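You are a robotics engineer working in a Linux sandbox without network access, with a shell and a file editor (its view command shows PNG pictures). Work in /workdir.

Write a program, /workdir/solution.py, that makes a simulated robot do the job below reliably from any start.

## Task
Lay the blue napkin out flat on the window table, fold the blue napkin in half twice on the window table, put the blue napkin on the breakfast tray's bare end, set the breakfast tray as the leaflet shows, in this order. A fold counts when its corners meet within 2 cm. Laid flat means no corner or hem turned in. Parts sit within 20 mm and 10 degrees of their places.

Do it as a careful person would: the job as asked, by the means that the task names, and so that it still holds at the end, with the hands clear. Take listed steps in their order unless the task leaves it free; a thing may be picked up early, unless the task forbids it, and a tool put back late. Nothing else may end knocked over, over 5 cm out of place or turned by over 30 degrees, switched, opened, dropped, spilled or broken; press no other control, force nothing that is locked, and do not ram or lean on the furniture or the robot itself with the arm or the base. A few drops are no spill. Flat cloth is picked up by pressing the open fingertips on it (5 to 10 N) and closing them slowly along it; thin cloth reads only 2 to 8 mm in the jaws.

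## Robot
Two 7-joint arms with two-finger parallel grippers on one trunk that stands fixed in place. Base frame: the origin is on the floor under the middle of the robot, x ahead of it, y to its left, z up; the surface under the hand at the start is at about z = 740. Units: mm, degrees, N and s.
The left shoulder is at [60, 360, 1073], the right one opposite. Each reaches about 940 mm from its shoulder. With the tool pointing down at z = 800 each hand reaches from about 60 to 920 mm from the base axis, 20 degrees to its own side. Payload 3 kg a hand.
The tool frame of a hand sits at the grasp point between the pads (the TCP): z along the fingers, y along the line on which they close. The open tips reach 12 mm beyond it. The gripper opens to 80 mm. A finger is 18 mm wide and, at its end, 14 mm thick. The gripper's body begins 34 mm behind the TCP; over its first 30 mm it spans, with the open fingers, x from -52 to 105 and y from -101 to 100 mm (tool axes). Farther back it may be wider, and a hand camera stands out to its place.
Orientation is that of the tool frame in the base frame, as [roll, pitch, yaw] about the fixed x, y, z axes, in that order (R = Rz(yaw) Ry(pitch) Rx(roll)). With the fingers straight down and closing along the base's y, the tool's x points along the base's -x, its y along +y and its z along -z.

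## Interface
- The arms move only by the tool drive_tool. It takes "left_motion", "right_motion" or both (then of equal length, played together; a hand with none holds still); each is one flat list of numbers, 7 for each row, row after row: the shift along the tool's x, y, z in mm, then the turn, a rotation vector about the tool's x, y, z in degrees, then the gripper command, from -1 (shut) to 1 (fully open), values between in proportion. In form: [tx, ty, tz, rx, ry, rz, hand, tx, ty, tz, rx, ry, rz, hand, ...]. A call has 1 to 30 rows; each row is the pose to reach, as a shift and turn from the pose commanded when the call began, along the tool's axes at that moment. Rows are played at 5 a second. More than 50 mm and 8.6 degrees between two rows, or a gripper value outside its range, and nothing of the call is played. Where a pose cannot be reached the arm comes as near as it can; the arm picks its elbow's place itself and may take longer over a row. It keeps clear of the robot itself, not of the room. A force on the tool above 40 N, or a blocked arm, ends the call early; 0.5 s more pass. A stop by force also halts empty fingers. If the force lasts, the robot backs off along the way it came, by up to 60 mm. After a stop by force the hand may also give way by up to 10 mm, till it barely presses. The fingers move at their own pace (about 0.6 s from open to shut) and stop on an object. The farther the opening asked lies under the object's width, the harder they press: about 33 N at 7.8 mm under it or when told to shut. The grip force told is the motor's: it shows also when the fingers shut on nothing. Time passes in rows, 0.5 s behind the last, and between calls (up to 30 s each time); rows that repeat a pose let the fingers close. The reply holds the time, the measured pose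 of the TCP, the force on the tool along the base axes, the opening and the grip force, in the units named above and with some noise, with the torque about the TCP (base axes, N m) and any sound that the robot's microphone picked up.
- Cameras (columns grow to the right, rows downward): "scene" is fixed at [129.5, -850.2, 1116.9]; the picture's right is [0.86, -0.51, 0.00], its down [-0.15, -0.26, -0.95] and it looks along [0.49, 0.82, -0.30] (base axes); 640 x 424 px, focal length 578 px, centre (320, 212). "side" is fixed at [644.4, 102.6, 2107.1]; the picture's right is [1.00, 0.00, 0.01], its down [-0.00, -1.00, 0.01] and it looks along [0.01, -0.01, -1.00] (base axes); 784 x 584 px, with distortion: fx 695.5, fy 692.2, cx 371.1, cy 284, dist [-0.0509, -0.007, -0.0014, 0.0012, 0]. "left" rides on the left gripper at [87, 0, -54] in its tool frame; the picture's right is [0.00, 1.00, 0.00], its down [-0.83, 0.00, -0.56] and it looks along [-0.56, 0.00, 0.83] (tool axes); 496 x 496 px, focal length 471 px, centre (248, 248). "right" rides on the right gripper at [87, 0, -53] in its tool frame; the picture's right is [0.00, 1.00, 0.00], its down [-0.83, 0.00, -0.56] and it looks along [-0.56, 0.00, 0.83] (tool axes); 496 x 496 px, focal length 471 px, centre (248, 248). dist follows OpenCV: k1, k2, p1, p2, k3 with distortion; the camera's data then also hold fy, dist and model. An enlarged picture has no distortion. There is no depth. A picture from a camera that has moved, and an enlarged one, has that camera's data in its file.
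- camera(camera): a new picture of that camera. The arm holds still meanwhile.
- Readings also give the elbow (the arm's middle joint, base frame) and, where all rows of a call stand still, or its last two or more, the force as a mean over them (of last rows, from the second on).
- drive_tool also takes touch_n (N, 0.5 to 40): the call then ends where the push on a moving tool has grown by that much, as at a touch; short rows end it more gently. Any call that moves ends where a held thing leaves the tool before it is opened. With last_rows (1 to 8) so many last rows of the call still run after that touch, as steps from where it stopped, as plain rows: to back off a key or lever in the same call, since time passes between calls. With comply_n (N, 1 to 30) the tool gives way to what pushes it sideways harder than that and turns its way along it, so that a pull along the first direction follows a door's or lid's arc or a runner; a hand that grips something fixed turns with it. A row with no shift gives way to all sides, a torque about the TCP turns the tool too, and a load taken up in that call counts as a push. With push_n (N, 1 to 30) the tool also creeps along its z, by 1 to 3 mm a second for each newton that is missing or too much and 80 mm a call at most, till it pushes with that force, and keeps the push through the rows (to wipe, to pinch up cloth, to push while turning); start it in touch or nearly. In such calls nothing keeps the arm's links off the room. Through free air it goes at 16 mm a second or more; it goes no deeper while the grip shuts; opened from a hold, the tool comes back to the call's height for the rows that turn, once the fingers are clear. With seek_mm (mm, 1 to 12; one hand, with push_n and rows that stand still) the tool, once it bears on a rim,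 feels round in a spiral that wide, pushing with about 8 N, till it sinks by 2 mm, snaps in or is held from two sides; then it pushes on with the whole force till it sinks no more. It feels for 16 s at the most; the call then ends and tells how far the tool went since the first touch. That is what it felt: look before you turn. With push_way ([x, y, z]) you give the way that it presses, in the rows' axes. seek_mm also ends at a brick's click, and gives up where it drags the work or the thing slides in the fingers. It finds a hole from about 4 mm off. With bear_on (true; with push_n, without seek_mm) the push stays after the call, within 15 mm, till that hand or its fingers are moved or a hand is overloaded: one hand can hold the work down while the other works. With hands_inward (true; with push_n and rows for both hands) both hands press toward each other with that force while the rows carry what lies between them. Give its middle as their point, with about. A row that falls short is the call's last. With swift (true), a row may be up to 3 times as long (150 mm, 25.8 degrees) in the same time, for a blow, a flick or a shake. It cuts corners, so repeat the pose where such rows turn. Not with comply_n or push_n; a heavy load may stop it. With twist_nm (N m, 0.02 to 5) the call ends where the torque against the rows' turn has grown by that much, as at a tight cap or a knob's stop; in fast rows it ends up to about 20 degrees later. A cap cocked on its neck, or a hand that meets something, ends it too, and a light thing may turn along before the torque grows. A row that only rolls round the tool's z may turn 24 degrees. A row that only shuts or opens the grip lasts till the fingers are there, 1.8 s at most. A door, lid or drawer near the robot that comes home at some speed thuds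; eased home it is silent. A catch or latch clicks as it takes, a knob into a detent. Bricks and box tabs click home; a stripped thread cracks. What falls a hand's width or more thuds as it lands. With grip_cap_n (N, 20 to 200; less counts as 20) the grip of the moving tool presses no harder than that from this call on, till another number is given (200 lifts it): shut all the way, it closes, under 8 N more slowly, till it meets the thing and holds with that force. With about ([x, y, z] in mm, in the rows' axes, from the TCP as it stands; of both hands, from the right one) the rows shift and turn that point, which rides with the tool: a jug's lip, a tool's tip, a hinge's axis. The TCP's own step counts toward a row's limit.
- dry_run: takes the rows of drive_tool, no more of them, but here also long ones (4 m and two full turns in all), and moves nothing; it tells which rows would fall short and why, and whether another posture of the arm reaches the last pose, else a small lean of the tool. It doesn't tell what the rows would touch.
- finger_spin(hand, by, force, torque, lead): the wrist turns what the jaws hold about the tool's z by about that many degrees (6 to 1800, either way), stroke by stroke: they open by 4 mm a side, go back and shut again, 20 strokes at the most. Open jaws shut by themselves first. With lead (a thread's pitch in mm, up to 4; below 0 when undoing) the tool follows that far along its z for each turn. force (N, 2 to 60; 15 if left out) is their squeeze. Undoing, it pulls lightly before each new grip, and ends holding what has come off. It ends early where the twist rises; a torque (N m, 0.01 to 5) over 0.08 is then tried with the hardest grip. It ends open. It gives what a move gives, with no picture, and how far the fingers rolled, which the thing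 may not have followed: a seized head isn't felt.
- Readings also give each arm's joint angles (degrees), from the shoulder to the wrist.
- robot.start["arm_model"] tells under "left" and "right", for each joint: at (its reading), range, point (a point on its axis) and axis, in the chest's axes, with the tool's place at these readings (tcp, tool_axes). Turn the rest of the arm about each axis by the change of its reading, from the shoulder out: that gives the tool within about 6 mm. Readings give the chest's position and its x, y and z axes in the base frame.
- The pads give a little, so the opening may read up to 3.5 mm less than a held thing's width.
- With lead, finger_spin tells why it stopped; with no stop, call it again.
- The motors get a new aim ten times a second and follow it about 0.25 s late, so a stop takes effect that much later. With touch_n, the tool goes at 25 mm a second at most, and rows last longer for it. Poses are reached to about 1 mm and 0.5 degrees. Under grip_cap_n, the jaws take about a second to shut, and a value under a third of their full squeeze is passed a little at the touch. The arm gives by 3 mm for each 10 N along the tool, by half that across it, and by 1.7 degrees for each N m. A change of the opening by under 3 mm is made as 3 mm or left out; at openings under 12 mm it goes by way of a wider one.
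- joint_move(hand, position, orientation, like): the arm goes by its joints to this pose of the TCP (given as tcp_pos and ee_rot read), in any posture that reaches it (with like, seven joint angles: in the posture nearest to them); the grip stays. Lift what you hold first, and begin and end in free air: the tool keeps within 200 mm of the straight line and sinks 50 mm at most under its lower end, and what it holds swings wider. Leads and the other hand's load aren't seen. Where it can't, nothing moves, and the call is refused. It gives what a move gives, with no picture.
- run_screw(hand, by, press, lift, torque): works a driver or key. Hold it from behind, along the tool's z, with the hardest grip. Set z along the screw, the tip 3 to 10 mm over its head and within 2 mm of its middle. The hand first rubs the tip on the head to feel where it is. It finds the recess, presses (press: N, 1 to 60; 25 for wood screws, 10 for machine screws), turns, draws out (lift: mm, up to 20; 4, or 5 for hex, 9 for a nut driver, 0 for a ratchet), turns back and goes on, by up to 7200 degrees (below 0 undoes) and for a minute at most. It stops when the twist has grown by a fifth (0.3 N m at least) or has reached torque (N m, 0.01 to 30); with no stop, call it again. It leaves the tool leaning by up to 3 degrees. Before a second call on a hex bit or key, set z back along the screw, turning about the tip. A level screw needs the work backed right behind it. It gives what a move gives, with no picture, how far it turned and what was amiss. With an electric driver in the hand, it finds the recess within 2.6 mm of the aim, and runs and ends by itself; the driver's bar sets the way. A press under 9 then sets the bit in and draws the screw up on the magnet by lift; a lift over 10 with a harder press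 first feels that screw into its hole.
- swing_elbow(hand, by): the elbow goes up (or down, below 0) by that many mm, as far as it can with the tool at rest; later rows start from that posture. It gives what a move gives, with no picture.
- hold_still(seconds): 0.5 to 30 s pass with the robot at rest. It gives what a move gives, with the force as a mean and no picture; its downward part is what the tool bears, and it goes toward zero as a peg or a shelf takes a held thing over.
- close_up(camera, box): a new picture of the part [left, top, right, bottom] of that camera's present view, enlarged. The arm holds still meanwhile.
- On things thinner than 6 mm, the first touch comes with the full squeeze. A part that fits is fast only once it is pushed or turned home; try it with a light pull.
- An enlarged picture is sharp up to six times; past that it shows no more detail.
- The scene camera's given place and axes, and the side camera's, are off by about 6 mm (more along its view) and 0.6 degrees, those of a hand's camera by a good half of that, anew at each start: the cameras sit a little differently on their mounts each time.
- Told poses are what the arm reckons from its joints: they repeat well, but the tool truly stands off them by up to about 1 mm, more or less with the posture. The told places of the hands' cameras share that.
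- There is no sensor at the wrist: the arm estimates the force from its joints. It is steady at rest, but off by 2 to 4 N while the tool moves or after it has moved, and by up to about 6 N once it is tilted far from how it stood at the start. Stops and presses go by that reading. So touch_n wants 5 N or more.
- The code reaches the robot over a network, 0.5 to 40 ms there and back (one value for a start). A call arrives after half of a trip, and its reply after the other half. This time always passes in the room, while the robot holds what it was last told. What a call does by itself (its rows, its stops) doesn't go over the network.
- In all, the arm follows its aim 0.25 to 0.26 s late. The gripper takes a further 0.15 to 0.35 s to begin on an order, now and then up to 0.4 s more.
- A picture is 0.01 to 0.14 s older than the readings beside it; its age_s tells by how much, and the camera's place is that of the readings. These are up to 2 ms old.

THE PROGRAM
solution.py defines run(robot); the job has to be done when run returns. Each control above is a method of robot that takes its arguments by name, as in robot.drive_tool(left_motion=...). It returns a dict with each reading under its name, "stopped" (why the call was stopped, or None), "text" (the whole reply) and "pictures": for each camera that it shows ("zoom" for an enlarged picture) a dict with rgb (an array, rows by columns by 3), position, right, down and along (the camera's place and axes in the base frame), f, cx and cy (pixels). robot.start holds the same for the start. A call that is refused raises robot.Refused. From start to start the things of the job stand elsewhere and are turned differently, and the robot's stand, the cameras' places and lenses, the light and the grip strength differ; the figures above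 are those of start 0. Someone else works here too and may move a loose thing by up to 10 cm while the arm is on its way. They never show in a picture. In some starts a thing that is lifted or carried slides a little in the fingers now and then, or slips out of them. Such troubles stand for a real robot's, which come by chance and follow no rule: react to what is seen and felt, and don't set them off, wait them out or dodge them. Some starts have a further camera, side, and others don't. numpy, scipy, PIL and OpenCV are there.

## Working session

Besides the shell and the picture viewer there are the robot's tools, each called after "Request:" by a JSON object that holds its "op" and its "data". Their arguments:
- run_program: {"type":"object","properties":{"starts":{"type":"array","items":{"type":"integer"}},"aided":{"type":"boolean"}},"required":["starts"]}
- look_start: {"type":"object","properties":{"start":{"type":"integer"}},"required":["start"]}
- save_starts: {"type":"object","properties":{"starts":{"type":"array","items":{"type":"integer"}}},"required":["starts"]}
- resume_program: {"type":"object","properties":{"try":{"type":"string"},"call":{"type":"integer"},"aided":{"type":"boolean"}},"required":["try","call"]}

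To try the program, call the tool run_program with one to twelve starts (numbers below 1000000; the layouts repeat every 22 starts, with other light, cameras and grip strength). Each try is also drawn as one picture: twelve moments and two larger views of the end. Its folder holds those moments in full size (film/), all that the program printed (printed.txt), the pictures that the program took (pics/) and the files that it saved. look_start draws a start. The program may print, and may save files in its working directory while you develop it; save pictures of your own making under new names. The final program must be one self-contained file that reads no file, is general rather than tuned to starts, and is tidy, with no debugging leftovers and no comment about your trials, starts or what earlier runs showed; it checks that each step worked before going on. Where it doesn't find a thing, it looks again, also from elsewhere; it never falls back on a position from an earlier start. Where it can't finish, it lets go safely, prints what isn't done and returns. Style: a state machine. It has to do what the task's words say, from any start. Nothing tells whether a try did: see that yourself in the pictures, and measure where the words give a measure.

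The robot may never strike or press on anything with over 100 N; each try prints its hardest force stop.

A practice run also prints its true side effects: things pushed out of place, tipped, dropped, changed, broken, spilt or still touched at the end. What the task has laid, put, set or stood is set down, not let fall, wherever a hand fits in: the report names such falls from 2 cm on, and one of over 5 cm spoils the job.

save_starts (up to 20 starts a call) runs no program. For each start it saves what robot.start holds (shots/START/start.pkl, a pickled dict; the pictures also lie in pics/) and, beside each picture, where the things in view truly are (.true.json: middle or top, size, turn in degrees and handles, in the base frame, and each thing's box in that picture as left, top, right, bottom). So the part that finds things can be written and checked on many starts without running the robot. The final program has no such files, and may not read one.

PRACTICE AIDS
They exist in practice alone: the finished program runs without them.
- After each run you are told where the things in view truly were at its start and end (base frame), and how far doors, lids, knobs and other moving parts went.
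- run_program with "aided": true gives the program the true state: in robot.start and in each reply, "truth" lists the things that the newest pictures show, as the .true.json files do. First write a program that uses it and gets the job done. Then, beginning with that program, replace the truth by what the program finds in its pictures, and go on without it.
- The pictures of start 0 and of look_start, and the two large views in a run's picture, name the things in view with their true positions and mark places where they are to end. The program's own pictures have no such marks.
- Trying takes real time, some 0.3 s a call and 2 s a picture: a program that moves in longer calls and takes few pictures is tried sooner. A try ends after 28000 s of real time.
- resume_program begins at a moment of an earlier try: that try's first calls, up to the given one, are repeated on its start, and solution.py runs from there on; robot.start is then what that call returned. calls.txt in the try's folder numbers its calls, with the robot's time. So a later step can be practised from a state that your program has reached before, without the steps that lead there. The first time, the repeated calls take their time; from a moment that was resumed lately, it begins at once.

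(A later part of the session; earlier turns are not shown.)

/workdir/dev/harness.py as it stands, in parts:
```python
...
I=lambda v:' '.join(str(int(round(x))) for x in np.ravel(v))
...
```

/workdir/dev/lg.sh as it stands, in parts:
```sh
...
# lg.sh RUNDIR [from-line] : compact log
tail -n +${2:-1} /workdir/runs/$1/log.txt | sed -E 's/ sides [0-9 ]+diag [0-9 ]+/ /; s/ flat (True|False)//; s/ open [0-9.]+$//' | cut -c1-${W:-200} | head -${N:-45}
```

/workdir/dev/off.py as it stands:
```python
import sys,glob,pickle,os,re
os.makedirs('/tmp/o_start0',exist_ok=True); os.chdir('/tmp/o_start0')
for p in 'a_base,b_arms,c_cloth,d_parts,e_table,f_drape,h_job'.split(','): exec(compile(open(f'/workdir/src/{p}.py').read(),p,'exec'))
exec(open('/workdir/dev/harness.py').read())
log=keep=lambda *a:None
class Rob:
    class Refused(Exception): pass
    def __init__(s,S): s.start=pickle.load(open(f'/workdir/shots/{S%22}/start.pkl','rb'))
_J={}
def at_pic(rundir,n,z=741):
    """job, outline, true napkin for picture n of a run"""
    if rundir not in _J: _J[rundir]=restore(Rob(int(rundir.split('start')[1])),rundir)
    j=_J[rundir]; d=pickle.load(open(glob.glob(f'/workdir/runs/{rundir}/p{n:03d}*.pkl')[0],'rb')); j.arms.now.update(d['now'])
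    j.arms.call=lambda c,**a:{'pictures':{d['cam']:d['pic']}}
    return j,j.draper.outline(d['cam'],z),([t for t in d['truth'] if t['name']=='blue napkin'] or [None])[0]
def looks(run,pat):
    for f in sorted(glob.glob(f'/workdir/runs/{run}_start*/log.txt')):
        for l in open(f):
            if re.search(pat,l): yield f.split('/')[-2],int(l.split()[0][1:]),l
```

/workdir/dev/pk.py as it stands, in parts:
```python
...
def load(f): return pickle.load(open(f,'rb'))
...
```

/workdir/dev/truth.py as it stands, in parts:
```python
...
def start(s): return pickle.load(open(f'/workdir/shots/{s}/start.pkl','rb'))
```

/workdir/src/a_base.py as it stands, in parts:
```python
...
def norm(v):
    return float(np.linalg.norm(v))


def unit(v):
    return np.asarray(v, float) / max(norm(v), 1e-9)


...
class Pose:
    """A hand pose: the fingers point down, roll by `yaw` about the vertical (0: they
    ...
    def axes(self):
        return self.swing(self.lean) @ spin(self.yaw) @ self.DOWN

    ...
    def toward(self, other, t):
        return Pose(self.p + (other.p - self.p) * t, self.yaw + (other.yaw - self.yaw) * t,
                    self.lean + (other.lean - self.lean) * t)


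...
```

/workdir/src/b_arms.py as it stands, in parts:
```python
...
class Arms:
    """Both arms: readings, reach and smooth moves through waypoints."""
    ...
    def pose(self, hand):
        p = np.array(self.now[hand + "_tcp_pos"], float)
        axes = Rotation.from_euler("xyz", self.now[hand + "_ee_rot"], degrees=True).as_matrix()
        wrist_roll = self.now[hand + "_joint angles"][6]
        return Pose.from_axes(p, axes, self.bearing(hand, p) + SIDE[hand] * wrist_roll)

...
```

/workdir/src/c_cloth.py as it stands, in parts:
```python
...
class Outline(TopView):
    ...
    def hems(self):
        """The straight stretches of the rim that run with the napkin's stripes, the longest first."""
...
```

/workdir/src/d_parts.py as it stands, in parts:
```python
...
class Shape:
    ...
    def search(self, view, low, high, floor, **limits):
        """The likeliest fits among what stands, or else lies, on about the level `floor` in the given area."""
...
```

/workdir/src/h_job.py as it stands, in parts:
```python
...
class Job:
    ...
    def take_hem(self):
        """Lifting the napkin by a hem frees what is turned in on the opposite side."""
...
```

View /workdir/view/a.png

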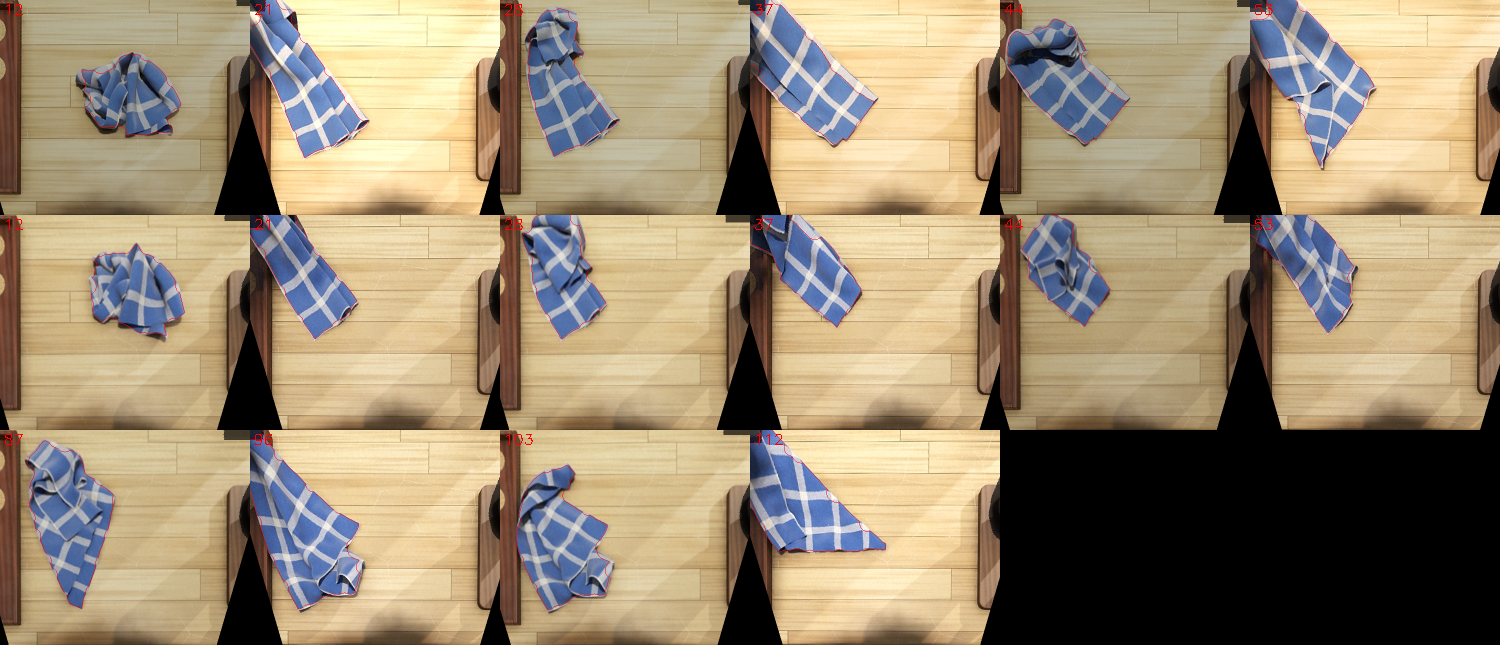

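```bash
cd /workdir; for f in runs/04[0-9]_start*/log.txt runs/05*_start*/log.txt; do grep -E "^#[0-9]+ [0-9]+s (LOOK 1)" $f | sed -E "s|^|$(echo $f | cut -c7-16 | tr -d '/l') |; s/ sides [0-9 ]+diag/ d/; s/ c [0-9 -]+a-?[0-9]+ flat (True|False)//; s/(gaps [0-9]+ [0-9]+).*/\1/; s/ [0-9]+s LOOK 1 size//; s/_start/_/; s/span/\//; s/cuts/c/; s/ #[0-9]+//"; done | sort -k19n | awk '{print}' | cut -c1-100 | head -60
```

```text
45_2 162 332 / 170 339 d 366 372 c 2 -4 1 2 dent 5 gaps 2 4
45_2 334 162 / 340 168 d 367 368 c 0 1 2 3 dent 4 gaps 2 5
51_12 329 161 / 334 169 d 362 364 c 0 0 4 2 dent 6 gaps 1 5
45_8 159 331 / 165 338 d 365 362 c 1 1 3 4 dent 5 gaps 3 6
45_8 331 157 / 339 161 d 357 367 c 4 0 5 2 dent 4 gaps 3 6
51_12 162 330 / 172 337 d 367 369 c 3 -4 -2 3 dent 6 gaps 1 6
40_20 331 165 / 341 169 d 367 366 c -1 -2 4 7 dent 5 gaps 3 7
45_10 162 329 / 168 333 d 360 361 c 4 4 7 4 dent 8 gaps 5 7
45_10 328 159 / 332 164 d 357 358 c 3 6 5 3 dent 5 gaps 5 7
45_0 164 332 / 169 337 d 364 368 c 4 0 3 3 dent 6 gaps 3 8
45_0 332 164 / 338 169 d 365 366 c 1 1 4 5 dent 7 gaps 4 8
45_0 333 164 / 337 169 d 364 367 c 2 1 5 3 dent 6 gaps 4 8
45_0 333 164 / 339 169 d 365 367 c 2 1 4 3 dent 6 gaps 4 8
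51_9 331 165 / 336 169 d 362 365 c 2 1 6 2 dent 7 gaps 4 8
45_6 163 329 / 169 337 d 365 367 c 4 1 2 1 dent 6 gaps 5 9
45_6 331 159 / 340 164 d 362 367 c 2 1 2 4 dent 5 gaps 5 9
45_7 166 331 / 173 338 d 367 368 c 6 3 4 2 dent 6 gaps 6 9
45_7 331 161 / 340 168 d 360 368 c 5 -2 5 6 dent 6 gaps 7 9
51_16 167 330 / 171 339 d 373 368 c 1 -1 0 4 dent 8 gaps 8 9
51_7 273 166 / 278 170 d 314 318 c 3 0 3 2 dent 7 gaps 5 9
51_7 309 165 / 312 169 d 347 348 c 0 0 4 4 dent 7 gaps 8 9
51_7 311 166 / 314 169 d 346 349 c 6 0 3 3 dent 8 gaps 9 9
51_7 332 165 / 337 169 d 368 370 c 0 0 3 2 dent 6 gaps 9 9
51_7 332 166 / 336 169 d 368 369 c 0 1 3 1 dent 7 gaps 9 9
45_5 164 329 / 169 338 d 367 368 c 3 2 3 0 dent 7 gaps 8 10
45_5 332 160 / 342 164 d 367 370 c 2 -1 1 4 dent 4 gaps 8 10
51_16 330 164 / 339 169 d 364 366 c -2 -1 5 5 dent 6 gaps 6 11
51_7 167 331 / 171 336 d 370 370 c 2 1 1 1 dent 10 gaps 9 11
52_16 330 164 / 340 169 d 365 366 c -2 -1 5 5 dent 6 gaps 6 11
51_19 332 164 / 335 169 d 362 364 c 2 4 5 2 dent 5 gaps 2 12
51_20 165 330 / 169 340 d 366 368 c 4 3 2 2 dent 7 gaps 7 12
51_20 331 158 / 338 163 d 361 365 c 3 2 3 4 dent 4 gaps 6 12
51_9 165 330 / 171 341 d 367 374 c 4 -6 -1 3 dent 9 gaps 3 12
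51_19 164 330 / 171 342 d 371 372 c -1 -3 -3 1 dent 6 gaps 4 14
45_9 310 166 / 319 170 d 349 356 c 0 -4 2 1 dent 3 gaps 9 19
45_9 331 165 / 343 169 d 366 374 c 1 -4 3 2 dent 5 gaps 10 20
51_16 170 330 / 176 343 d 373 370 c 1 3 -3 3 dent 11 gaps 10 20
45_9 168 331 / 172 342 d 371 373 c 4 -2 0 1 dent 5 gaps 9 21
51_14 166 330 / 169 342 d 364 374 c 4 -5 1 3 dent 7 gaps 11 21
51_17 330 168 / 340 174 d 362 371 c 5 -1 4 2 dent 5 gaps 14 21
51_14 331 166 / 339 167 d 366 364 c 1 2 6 4 dent 5 gaps 11 22
51_17 169 330 / 175 343 d 369 372 c 4 -2 1 3 dent 5 gaps 12 25
51_16 210 174 / 220 178 d 257 274 c 14 1 2 -2 dent 11 gaps 23 28
51_16 257 171 / 260 177 d 300 305 c 7 0 2 4 dent 12 gaps 25 28
51_16 302 170 / 305 178 d 343 341 c 3 0 1 6 dent 10 gaps 23 28
51_16 330 171 / 336 176 d 361 368 c 9 1 3 3 dent 14 gaps 10 28
51_16 330 163 / 360 178 d 363 357 c 7 8 6 1 dent 12 gaps 45 67
51_16 252 164 / 263 175 d 291 300 c 7 9 5 -6 dent 9 gaps 55 83
51_16 297 163 / 304 175 d 334 337 c 5 7 6 -3 dent 10 gaps 56 91
```

```bash
cd /workdir; python dev/fs.py 045,051 1 | cut -c1-170; python dev/fs.py 045,051 2 | cut -c1-170
```

```text
045 0 #98 cuts 3 5 1 -2 | grip -11 14 est 4 -6 back 2 -4 27 end 0 -3 1 || grip -2 -13 est 2 2 back 11 2 20 end 7 -3 1
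045 2 #98 cuts 5 1 3 3 | grip -7 13 est 3 -3 back 5 -6 26 end 3 -2 1 || grip -5 -13 est -2 3 back 3 6 23 end 0 2 1
045 5 #115 cuts 6 4 0 7 | grip 2 14 est 4 -4 back 12 -4 19 end 7 -7 1 || grip -3 -13 est 3 5 back 10 6 19 end 7 3 0
045 6 #80 cuts 4 6 3 4 | grip -6 11 est 3 -3 back 7 -9 23 end 5 -7 2 || grip -5 -16 est 3 2 back 8 3 21 end 2 4 3
045 7 #81 cuts 2 4 4 0 | grip -3 17 est 5 -4 back 11 -4 22 end 8 -4 3 || grip -1 -17 est -1 2 back 8 3 12 end -2 5 -2
045 8 #117 cuts -1 6 4 1 | grip -9 12 est 4 -1 back 4 -5 27 end -1 -3 0 || grip -8 -16 est 1 0 back 3 -2 24 end -1 0 6
045 9 #89 cuts 6 2 2 4 | grip -4 11 est 11 -1 back 13 -4 23 end 8 -4 1 || grip 2 -17 est -1 9 back 10 7 19 end 12 3 17
045 10 #196 cuts -1 4 3 5 | grip -3 16 est 2 -3 back 5 -6 20 end 3 -6 0 || grip -2 -17 est -3 2 back 3 4 23 end 1 0 5
051 7 #98 cuts 6 3 1 6 | grip -5 7 est 2 1 back 7 -9 22 end 3 -8 1 || grip -4 -14 est 5 6 back 11 8 21 end 5 10 1
051 9 #89 cuts 3 5 3 5 | grip -5 10 est 3 0 back 5 -4 23 end 1 -3 1 || grip -11 -14 est -1 7 back -1 6 27 end -5 4 10
051 12 #99 cuts 6 3 6 0 | grip -9 12 est 3 2 back 4 -3 27 end 0 -1 1 || grip -8 -15 est 2 5 back 3 8 26 end -1 3 5
051 14 #244 cuts 4 12 6 1 | grip -9 16 est 7 -1 back 8 3 24 end 6 1 9 || grip -7 -13 est -18 -1 back -15 -2 25 end -20 -6 0
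051 16 #90 cuts 4 1 2 2 | grip -6 9 est 11 0 back 13 3 24 end 9 3 0 || grip -5 -14 est 1 23 back 3 16 25 end 0 8 1
051 16 #276 cuts 1 7 3 5 | grip 0 7 est 12 0 back 18 4 17 end 19 5 1 || grip -5 -17 est 6 23 back 11 8 19 end 7 7 -1
051 17 #157 cuts 6 1 8 1 | grip 24 -7 est 2 -3 back 24 -23 4 end 16 -15 12 || grip 2 -14 est -1 5 back 8 5 19 end 10 4 6
051 19 #124 cuts 1 1 -5 3 | grip -13 10 est 3 0 back 2 -5 28 end -3 -2 0 || grip -11 -18 est -5 9 back -4 5 28 end -8 6 10
051 20 #147 cuts 2 5 -1 4 | grip 0 15 est 6 -5 back 13 -3 20 end 10 -3 6 || grip -5 -16 est 6 1 back 10 0 23 end 7 -1 1
045 0 #140 held -7 17 0 , -12 13 0 est 0 2 | back -1 6 26, -3 2 28, -1 0 0, 1 0 0 | end -5 10 0, -6 8 2, -1 0 0, 1 0 0
045 2 #130 held -8 19 1 , -10 17 1 est -1 0 | back 1 0 27, -2 -1 29, 0 2 0, 0 -2 0 | end -9 1 0, -13 0 0, 0 2 0, 0 -2 0
045 5 #147 held -8 13 1 , -5 7 1 est 4 -4 | back 4 -4 28, 8 -10 26, 0 2 0, 0 -2 0 | end -4 -2 4, 1 -8 4, 1 2 0, -1 -2 0
045 6 #112 held -8 11 0 , -7 7 1 est 8 5 | back 8 4 27, 10 0 26, 1 8 0, -1 -8 0 | end -2 5 3, 6 2 6, 0 8 0, 0 -8 0
045 7 #113 held -9 14 0 , -3 12 1 est 9 8 | back 8 10 27, 15 7 23, 3 12 0, -3 -12 0 | end 1 8 10, 11 9 6, 3 12 0, -3 -12 0
045 8 #149 held -5 17 0 , -4 16 -1 est 4 -2 | back 6 -4 22, 6 -6 22, 0 0 -2, 0 0 2 | end 0 -2 8, -4 -4 0, 0 0 0, 0 0 0
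045 10 #228 held -2 14 0 , -2 14 1 est 0 -2 | back 3 -4 24, 4 -5 24, 2 1 0, -2 -1 0 | end -4 -3 0, -2 -4 5, 2 1 0, -2 -1 0
051 9 #146 held -10 18 1 , -10 12 1 est -1 1 | back -2 3 28, -3 -2 28, 0 1 0, 0 -1 0 | end -10 6 5, -14 2 0, 0 0 0, 0 0 0
051 12 #156 held -10 18 1 , -11 16 1 est 0 2 | back 0 2 28, -2 1 28, -2 -1 0, 2 1 0 | end -8 4 3, -12 2 0, -2 0 0, 2 0 0
051 14 #301 held -11 17 1 , 0 -1 0 est 4 2 | back 3 8 28, 10 -12 20, 2 0 0, -2 0 0 | end -2 8 7, -6 -2 0, 2 0 0, -2 0 0
051 17 #214 held -5 12 0 , -2 -3 0 est 6 7 | back 8 7 25, 12 -7 22, 2 9 0, -2 -9 0 | end -2 5 1, 8 -5 5, 2 9 0, -2 -9 0
051 19 #181 held -12 13 0 , 14 1 -2 est -2 0 | back -4 5 28, 14 -7 12, -2 -1 0, 2 1 0 | end -4 6 26, 2 -4 -2, -2 -2 -2, 2 2 2
051 20 #204 held -2 13 0 , -3 7 1 est 3 -5 | back 9 -6 22, 8 -12 24, 1 3 0, -1 -3 0 | end -1 -6 3, 0 -10 5, 1 2 1, -1 -2 -1
```

```bash
cd /workdir; for f in runs/045_start*/log.txt runs/051_start*/log.txt; do echo -n "$(echo $f | cut -c7-16 | tr -d '/l' | sed 's/_start/_/'): "; grep -E " clamped " $f | sed -E 's/^(#[0-9]+).* L\[[^]]*\] w([0-9.]+).*R\[[^]]*\] w([0-9.]+).*/\1 \2\/\3/' | tr '\n' ' '; echo; done | grep '#'
```

```text
45_0: #92 1.8/1.8 #134 2.2/2.2 #165 2.9/79.9 
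45_10: #190 1.8/1.6 #222 2.3/2.3 #253 3.0/79.6 
45_2: #92 1.8/1.8 #124 2.1/2.1 #155 3.1/80.1 
45_5: #109 1.7/1.7 #141 2.3/2.3 #172 2.6/79.9 
45_6: #74 1.6/1.8 #106 2.3/2.1 #137 2.5/79.6 
45_7: #75 1.8/1.8 #107 2.4/2.2 #138 2.8/80.0 
45_8: #111 1.7/1.7 #143 2.0/2.4 #174 11.2/79.9 
45_9: #83 1.7/1.7 
51_12: #93 1.9/1.9 #150 2.2/2.2 #195 3.0/79.9 
51_13: #153 1.9/0.0 #179 2.4/0.0 
51_14: #238 1.8/1.8 #295 2.2/2.2 #340 3.0/80.0 
51_16: #84 1.7/1.7 #142 1.7/2.3 #270 1.7/1.7 #328 2.3/2.3 
51_17: #151 1.9/1.7 #208 2.2/2.4 #253 3.1/79.9 
51_19: #118 1.8/1.8 #175 2.2/2.2 #220 2.5/80.0 
51_20: #141 1.8/1.6 #198 2.3/2.2 #243 3.4/79.7 
51_7: #92 1.8/2.0 #196 0.0/1.8 
51_9: #83 1.7/1.7 #140 2.3/2.0 #185 3.5/79.8 
```

```bash
cd /workdir; grep -h "NOTE" runs/04[5-9]*/log.txt runs/05*/log.txt | sed -E 's/^#[0-9]+ [0-9]+s +//; s/[0-9.]+/N/g' | cut -c1-150 | sort | uniq -c | sort -rn | head -12; for a in 14:69 16:192 16:378; do s=${a%:*}; n=${a#*:}; awk -v n=$n '{k=substr($1,2)+0; if(k>=n-4&&k<=n+2)print}' runs/051_start$s/log.txt | cut -c1-230; echo; done
```

```text
     33 NOTE ['left hand out of reach, approached as far as the arm can: row N (row N: joint N, N at its end (N is at the shoulder); short by N mm and N degre
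      7 NOTE ['right hand out of reach, approached as far as the arm can: row N (row N: the arm would meet the other arm; short by N mm and N degrees)']
      6 NOTE ['the left forearm leant on something, up to N N']
      6 NOTE ['left hand out of reach, approached as far as the arm can: row N (row N: the arm would meet the other arm; short by N mm and N degrees)']
      5 NOTE ['right hand out of reach, approached as far as the arm can: row N (row N: joint N, N at its end (N is at the shoulder); short by N mm and N degr
      3 NOTE ['right hand out of reach, approached as far as the arm can: row N (row N: the arm is stretched; short by N mm and N degrees)']
      3 NOTE ['left hand out of reach, approached as far as the arm can: row N (row N: the arm would meet the other arm; short by N mm and N degrees)', 'right
      1 NOTE ['right hand out of reach, approached as far as the arm can: row N (row N: joint N at its end (N is at the shoulder); short by N mm and N degrees
      1 NOTE ['left hand out of reach, approached as far as the arm can: row N (row N: joint N at its end (N is at the shoulder); short by N mm and N degrees)
#65 114s LOOK 0 size 268 263 span 284 300 sides 258 259 299 233 diag 372 370 cuts 3 4 3 1 dent 19 c 656 32 a0 flat False gaps 237 260 270 306 373 380 | 755 203 741, 520 171 745, 521 -83 690, 785 -102 741 open 0.69
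#65 114s hems [(222, 177)] stalls 0
#69 124s   NOTE ['the left forearm leant on something, up to 10 N']
#70 124s   STOP stopped in row 1 (left hand): the arm was blocked (forearm on the other arm); the commanded pose is now the measured one L[744 102 755|-84] w2.1 fz1 R[729 -72 755|67] w2.4 fz2
#70 124s   NOTE ['the left forearm leant on something, up to 4 N']
#70 124s pinched 48.0 L[744 102 755|-84] w2.1 fz1 R[729 -72 755|67] w2.4 fz2 | 758 197 741, 519 172 743, 520 -90 690, 749 -85 741 open 0.62

#188 348s LOOK 1 size 297 163 span 304 175 sides 161 296 142 303 diag 334 337 cuts 5 7 6 -3 dent 10 c 671 132 a-1 flat False gaps 56 91 266 306 320 353 | 483 134 703, 774 220 741, 827 201 741, 509 220 714 open 0.49
#188 348s shove ['757 188 755 -61 0 0', '576 76 755 59 -2 -3']
#192 356s   NOTE ['the left forearm leant on something, up to 12 N']
#192 356s shoved L[808 191 755|-59] w0.0 fz5 R[627 75 754|60] w0.0 fz13 | 513 139 740, 825 224 741, 877 206 741, 541 221 741 open 0.51
#193 357s   STOP stopped in row 3 (left hand): the arm was blocked (forearm on the other arm); the commanded pose is now the measured one L[807 192 758|-60] w0.0 fz1 R[627 75 758|60] w0.0 fz-2
#193 357s   NOTE ['the left forearm leant on something, up to 13 N']
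#194 358s   STOP stopped in row 1 (left hand): the arm was blocked (arm near the other arm); the commanded pose is now the measured one L[806 192 755|-60] w9.9 fz3 R[626 74 755|60] w33.6 fz-2

#374 700s LOOK 1 size 257 171 span 260 177 sides 157 254 174 253 diag 300 305 cuts 7 0 2 4 dent 12 c 650 148 a0 flat False gaps 25 28 275 278 280 281 | 777 237 744, 780 209 744, 509 205 671, 513 229 668 open 0.44
#374 700s shove ['735 205 755 -60 0 0', '576 91 755 60 0 0']
#378 708s   NOTE ['the left forearm leant on something, up to 8 N']
#378 708s shoved L[786 206 754|-60] w0.0 fz5 R[626 91 754|60] w0.0 fz12 | 825 236 744, 827 208 743, 497 201 722, 495 225 722 open 0.51
#379 708s   STOP stopped in row 1 (left hand): the arm was blocked (forearm on the other arm); the commanded pose is now the measured one L[786 206 754|-60] w0.0 fz4 R[626 91 755|60] w0.0 fz0
#379 708s   NOTE ['the left forearm leant on something, up to 6 N']
```

```bash
cd /workdir; cat > dev/fa.py <<'E'
exec(open('/workdir/dev/off.py').read())
A=Arms(Rob(0))
def forearm(hand,pose):
    fingers,sh=pose.axes[:,2],A.shoulder[hand]
    wrist=pose.p-207*fingers; arm=wrist-sh
    wrist=wrist-88*unit(arm-(arm@fingers)*fingers)
    back=unit(sh-wrist); bend=np.arccos(np.clip((393**2+norm(sh-wrist)**2-326**2)/(2*393*norm(sh-wrist)),-1,1))
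    way=np.cos(bend)*back+np.sin(bend)*unit(vec(0,0,1)-back[2]*back)
    return np.vstack([pose.p-np.outer((150,200,250),fingers),wrist+np.outer((0,60,120,180),way)])
rows=[]
for f in sorted(glob.glob('/workdir/runs/04[5-9]_start*/log.txt')+glob.glob('/workdir/runs/05*_start*/log.txt')):
    L=open(f).read().split('\n')
    for i,l in enumerate(L):
        m=re.search(r" (shove|slide) \['([^']*)', '([^']*)'\]",l)
        if not m: continue
        ps=[list(map(float,g.split())) for g in m.groups()[1:]]
        P=[Pose(p[:3],p[3],p[4:6]) for p in ps]
        e=[x for x in L[i+1:i+5] if 'shoved' in x or ' slid ' in x]
        if not e: continue
        q=re.findall(r'\[(\d+) (-?\d+) (\d+)\|(-?\d+)\]',e[0]); Q=[Pose(list(map(float,a[:3])),float(a[3]),p.lean) for a,p in zip(q,P)]
        ds=[distance.cdist(forearm('left',X[0]),forearm('right',X[1])).min() for X in (P,Q)]
        rows.append((round(min(ds)),I(ds),f[14:25],l.split()[0],m.group(2),'/',m.group(3),'LEANT' if any('leant' in x for x in L[i+1:i+4]) else ''))
for r in sorted(rows)[:22]: print(*r)
print(len(rows))
for ll in (0,8,16):
    print(distance.cdist(forearm('left',Pose((744,102,755),-84,(0,-ll))),forearm('right',Pose((729,-72,755),67,(0,ll)))).min())
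E
python dev/fa.py
```

```text
138 138 139 051_start16 #188 757 188 755 -61 0 0 / 576 76 755 59 -2 -3 LEANT
146 147 146 051_start16 #374 735 205 755 -60 0 0 / 576 91 755 60 0 0 LEANT
148 241 148 051_start16 #122 560 256 755 4 0 0 / 685 50 755 124 0 0 
148 241 148 051_start16 #308 556 248 755 4 0 0 / 682 42 755 124 0 0 
150 242 150 051_start17 #189 550 234 755 3 0 0 / 672 25 755 123 0 0 
151 241 151 051_start9/ #121 565 246 755 2 0 0 / 684 36 755 122 0 0 
151 242 151 045_start9/ #95 561 254 755 1 0 0 / 675 41 755 121 0 0 
154 154 157 051_start16 #181 736 183 755 -64 0 0 / 572 79 755 26 3 2 
154 154 161 051_start16 #129 795 233 755 -58 0 0 / 602 113 755 62 0 0 
154 154 161 052_start16 #1 795 233 755 -58 0 0 / 602 113 755 62 0 0 
155 155 165 051_start9/ #128 795 220 755 -59 0 0 / 601 102 755 61 0 0 
156 156 162 051_start16 #315 796 237 755 -58 0 0 / 605 114 755 62 0 0 
157 157 166 045_start9/ #102 795 221 755 -58 0 0 / 602 101 755 62 0 0 
161 161 164 051_start17 #196 788 213 755 -57 0 0 / 598 89 755 63 0 0 
163 163 173 045_start5/ #129 795 175 755 -59 0 0 / 600 58 755 61 0 0 
163 242 163 045_start5/ #122 566 197 755 1 0 0 / 678 -17 755 121 0 0 
164 242 164 045_start10 #203 558 197 755 0 0 0 / 668 -18 755 120 0 0 
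165 165 174 045_start10 #210 788 167 755 -59 0 0 / 595 49 755 61 0 0 
166 166 172 045_start0/ #122 798 179 755 -58 0 0 / 604 58 755 62 0 0 
166 241 166 045_start0/ #104 566 224 755 0 0 0 / 674 8 755 120 0 0 
167 234 167 045_start6/ #87 570 141 755 -30 2 3 / 680 -74 755 120 0 0 
167 234 167 051_start7/ #130 567 145 755 -30 2 3 / 677 -70 755 120 0 0 
103
174.6453549339346
216.2727338871141
257.12910302075016
```

```bash
cd /workdir; sed -i 's|    return np.vstack(\[pose.p-np.outer((150,200,250),fingers),wrist+np.outer((0,60,120,180),way)\])|    return np.vstack([pose.p-np.outer((150,200,250),fingers),wrist+np.outer((0,60,120,180),way)+at(across(unit(back[:2])),0)*45*(hand=="left")])|; s/\[:22\]/[:12]/; s/(0,8,16)/(0,3,6,9)/' dev/fa.py; python dev/fa.py; grep -h "taut" runs/04[5-9]*/log.txt runs/051*/log.txt | awk '{print $4}' | sort -n | head -5 | tr '\n' ' '
```

```text
93 93 95 051_start16 #188 757 188 755 -61 0 0 / 576 76 755 59 -2 -3 LEANT
102 102 102 051_start16 #374 735 205 755 -60 0 0 / 576 91 755 60 0 0 LEANT
103 241 103 051_start16 #122 560 256 755 4 0 0 / 685 50 755 124 0 0 
104 241 104 051_start16 #308 556 248 755 4 0 0 / 682 42 755 124 0 0 
105 242 105 051_start17 #189 550 234 755 3 0 0 / 672 25 755 123 0 0 
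106 241 106 051_start9/ #121 565 246 755 2 0 0 / 684 36 755 122 0 0 
107 242 107 045_start9/ #95 561 254 755 1 0 0 / 675 41 755 121 0 0 
109 109 113 051_start16 #181 736 183 755 -64 0 0 / 572 79 755 26 3 2 
110 110 117 051_start16 #129 795 233 755 -58 0 0 / 602 113 755 62 0 0 
110 110 117 052_start16 #1 795 233 755 -58 0 0 / 602 113 755 62 0 0 
111 111 121 051_start9/ #128 795 220 755 -59 0 0 / 601 102 755 61 0 0 
112 112 118 051_start16 #315 796 237 755 -58 0 0 / 605 114 755 62 0 0 
103
174.6453549339346
190.29290197007097
205.90563258959617
221.43896431504143
169 185 193 219 226 
```

```bash
cd /workdir; cat > dev/fb2.py <<'E'
exec(open('/workdir/dev/fa.py').read().split('rows=[]')[0])
j,o,t=at_pic('051_start14',65)
def pinch(poses,op,toward,*a):
    for h,p in poses.items(): print(h,I(p.p),round(p.yaw),I(p.lean),toward[h].round(2), I(forearm(h,p)[3:]))
    print(distance.cdist(forearm('left',poses['left']),forearm('right',poses['right'])).round()); return True
j.draper.pinch=pinch
j.draper.take_hem(o,o.hems()[0])
E
python dev/fb2.py; grep -n "" runs/051_start14/calls.txt | sed -n 66,72p | cut -c1-200; sed -n 1,40p dev/ik.py
```

```text
left 545 -63 755 -16 0 0 [0.28 0.96] 449 -39 962 418 -11 1005 386 17 1047 354 44 1090
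right 768 -67 755 179 -4 0 [0.01 1.  ] 701 -100 967 649 -121 988 597 -142 1009 545 -163 1031
[[234. 242. 260. 172. 146. 141. 161.]
 [239. 237. 246. 161. 124. 109. 126.]
 [254. 243. 241. 165. 120.  95. 104.]
 [336. 334. 340. 259. 218. 187. 171.]
 [379. 373. 373. 300. 257. 223. 200.]
 [427. 416. 411. 346. 303. 267. 241.]
 [477. 463. 454. 396. 353. 317. 288.]]
66:66 118.6 s drive_tool
67:67 119.7 s drive_tool
68:68 121.0 s drive_tool
69:69 123.8 s drive_tool
70:70 124.4 s drive_tool
71:71 127.3 s drive_tool
72:72 128.4 s drive_tool
exec(open('/workdir/dev/off.py').read())
ST=pickle.load(open('/workdir/shots/0/start.pkl','rb'))
def fk(h,q):
    m=ST['arm_model'][h]; R=np.eye(3); t=np.zeros(3)
    for a0,p,ax,a in zip(m['at'],m['point'],m['axis'],q):
        r=Rotation.from_rotvec(np.array(ax)*np.radians(a-a0)).as_matrix(); p=np.array(p,float)
        t=t+R@(p-r@p); R=R@r
    return t+R@np.array(m['tcp'])+ST['chest position'], R@np.array(m['tool_axes']).T
RG=np.array(ST['arm_model']['left']['range'])
def ik(h,pose,like,margin=0):
    def f(q):
        p,A=fk(h,q); return np.r_[p-pose.p,Rotation.from_matrix(A@pose.axes.T).as_rotvec(degrees=True)*3,0.02*(q-like)]
    r=optimize.least_squares(f,np.clip(like,RG[:,0]+margin+1,RG[:,1]-margin-1),bounds=(RG[:,0]+margin,RG[:,1]-margin)); return r.x,norm(r.fun[:6])
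if __name__=='__main__':
    print(fk('left',[-58,-34,87,162,-164,50,118])[0], fk('right',[56,11,-8,142,-130,60,71]))
    j,o,t=at_pic('045_start1',12); w=j.place; w.things={}
    for name,ent in (('old',lambda c,h,off:c.station(-20,210,80)[h].moved(vec(0,SIDE[h]*off,0))),('new',lambda c,h,off:c.station(40,230,70,10+off/5)[h].moved(vec(0,SIDE[h]*off,0)))):
      for lane in (-36,60,112,160,176):
        Workplace.lane=lane; out=[]
        for hs,W in ((HANDS,330),(HANDS,165),(['left'],165)):
            c=Clamp(w,hs,W)
            for h in hs:
                pose=ent(c,h,max(0,135-c.half)*(len(hs)-1)); turn=-SIDE[h]*j.arms.bearing(h,pose.p-207*pose.axes[:,2])
                q,e=ik(h,pose,np.array((turn-5,35,10,140,-135,70,85.))); out.append(f"{h[0]}{I(q[[3,4,5,6]])}"+(f' E{e:.0f}' if e>1 else ''))
        print(name,lane,' | '.join(out))
```

```bash
cd /workdir; sed -i 's/o.hems()\[0\]/[h for h in o.hems() if h.inward[0]<-.9][0]/' dev/fb2.py; python dev/fb2.py; python - <<'E'
import pickle
S=pickle.load(open('/workdir/shots/0/start.pkl','rb'))
for h in('left','right'):
    m=S['arm_model'][h]; print(h,[[round(x) for x in p] for p in m['point']],[[round(x,1) for x in p] for p in m['axis']])
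E
```

```text
left 767 105 755 -84 1 -12 [-1.  -0.1] 665 126 951 616 141 983 567 156 1015 519 171 1047
right 750 -80 755 67 -3 -7 [-0.92  0.39] 681 -89 969 631 -111 994 581 -133 1019 531 -154 1044
[[197. 197. 210. 249. 295. 345. 398.]
 [212. 200. 201. 250. 292. 340. 391.]
 [238. 216. 204. 260. 298. 342. 390.]
 [214. 204. 207. 216. 243. 280. 324.]
 [259. 245. 240. 239. 252. 278. 313.]
 [309. 292. 283. 274. 275. 289. 314.]
 [362. 343. 331. 316. 308. 311. 326.]]
left [[60, 360, 0], [60, 360, 0], [86, 356, 315], [166, 340, 308], [543, 261, 229], [543, 261, 229], [629, 243, 122]] [[0.0, 0.0, -1.0], [0.1, 1.0, 0.0], [-0.1, 0.0, -1.0], [0.2, 1.0, -0.0], [-0.9, 0.2, 0.4], [0.2, 1.0, 0.0], [-0.0, -0.0, 1.0]]
right [[60, -360, 0], [60, -360, 0], [-20, -368, 306], [58, -350, 326], [426, -274, 211], [426, -274, 211], [512, -257, 104]] [[0.0, 0.0, 1.0], [-0.1, 1.0, 0.0], [-0.3, -0.0, 1.0], [-0.2, 1.0, -0.0], [0.9, 0.2, -0.5], [-0.2, 1.0, -0.0], [0.0, 0.0, -1.0]]
```

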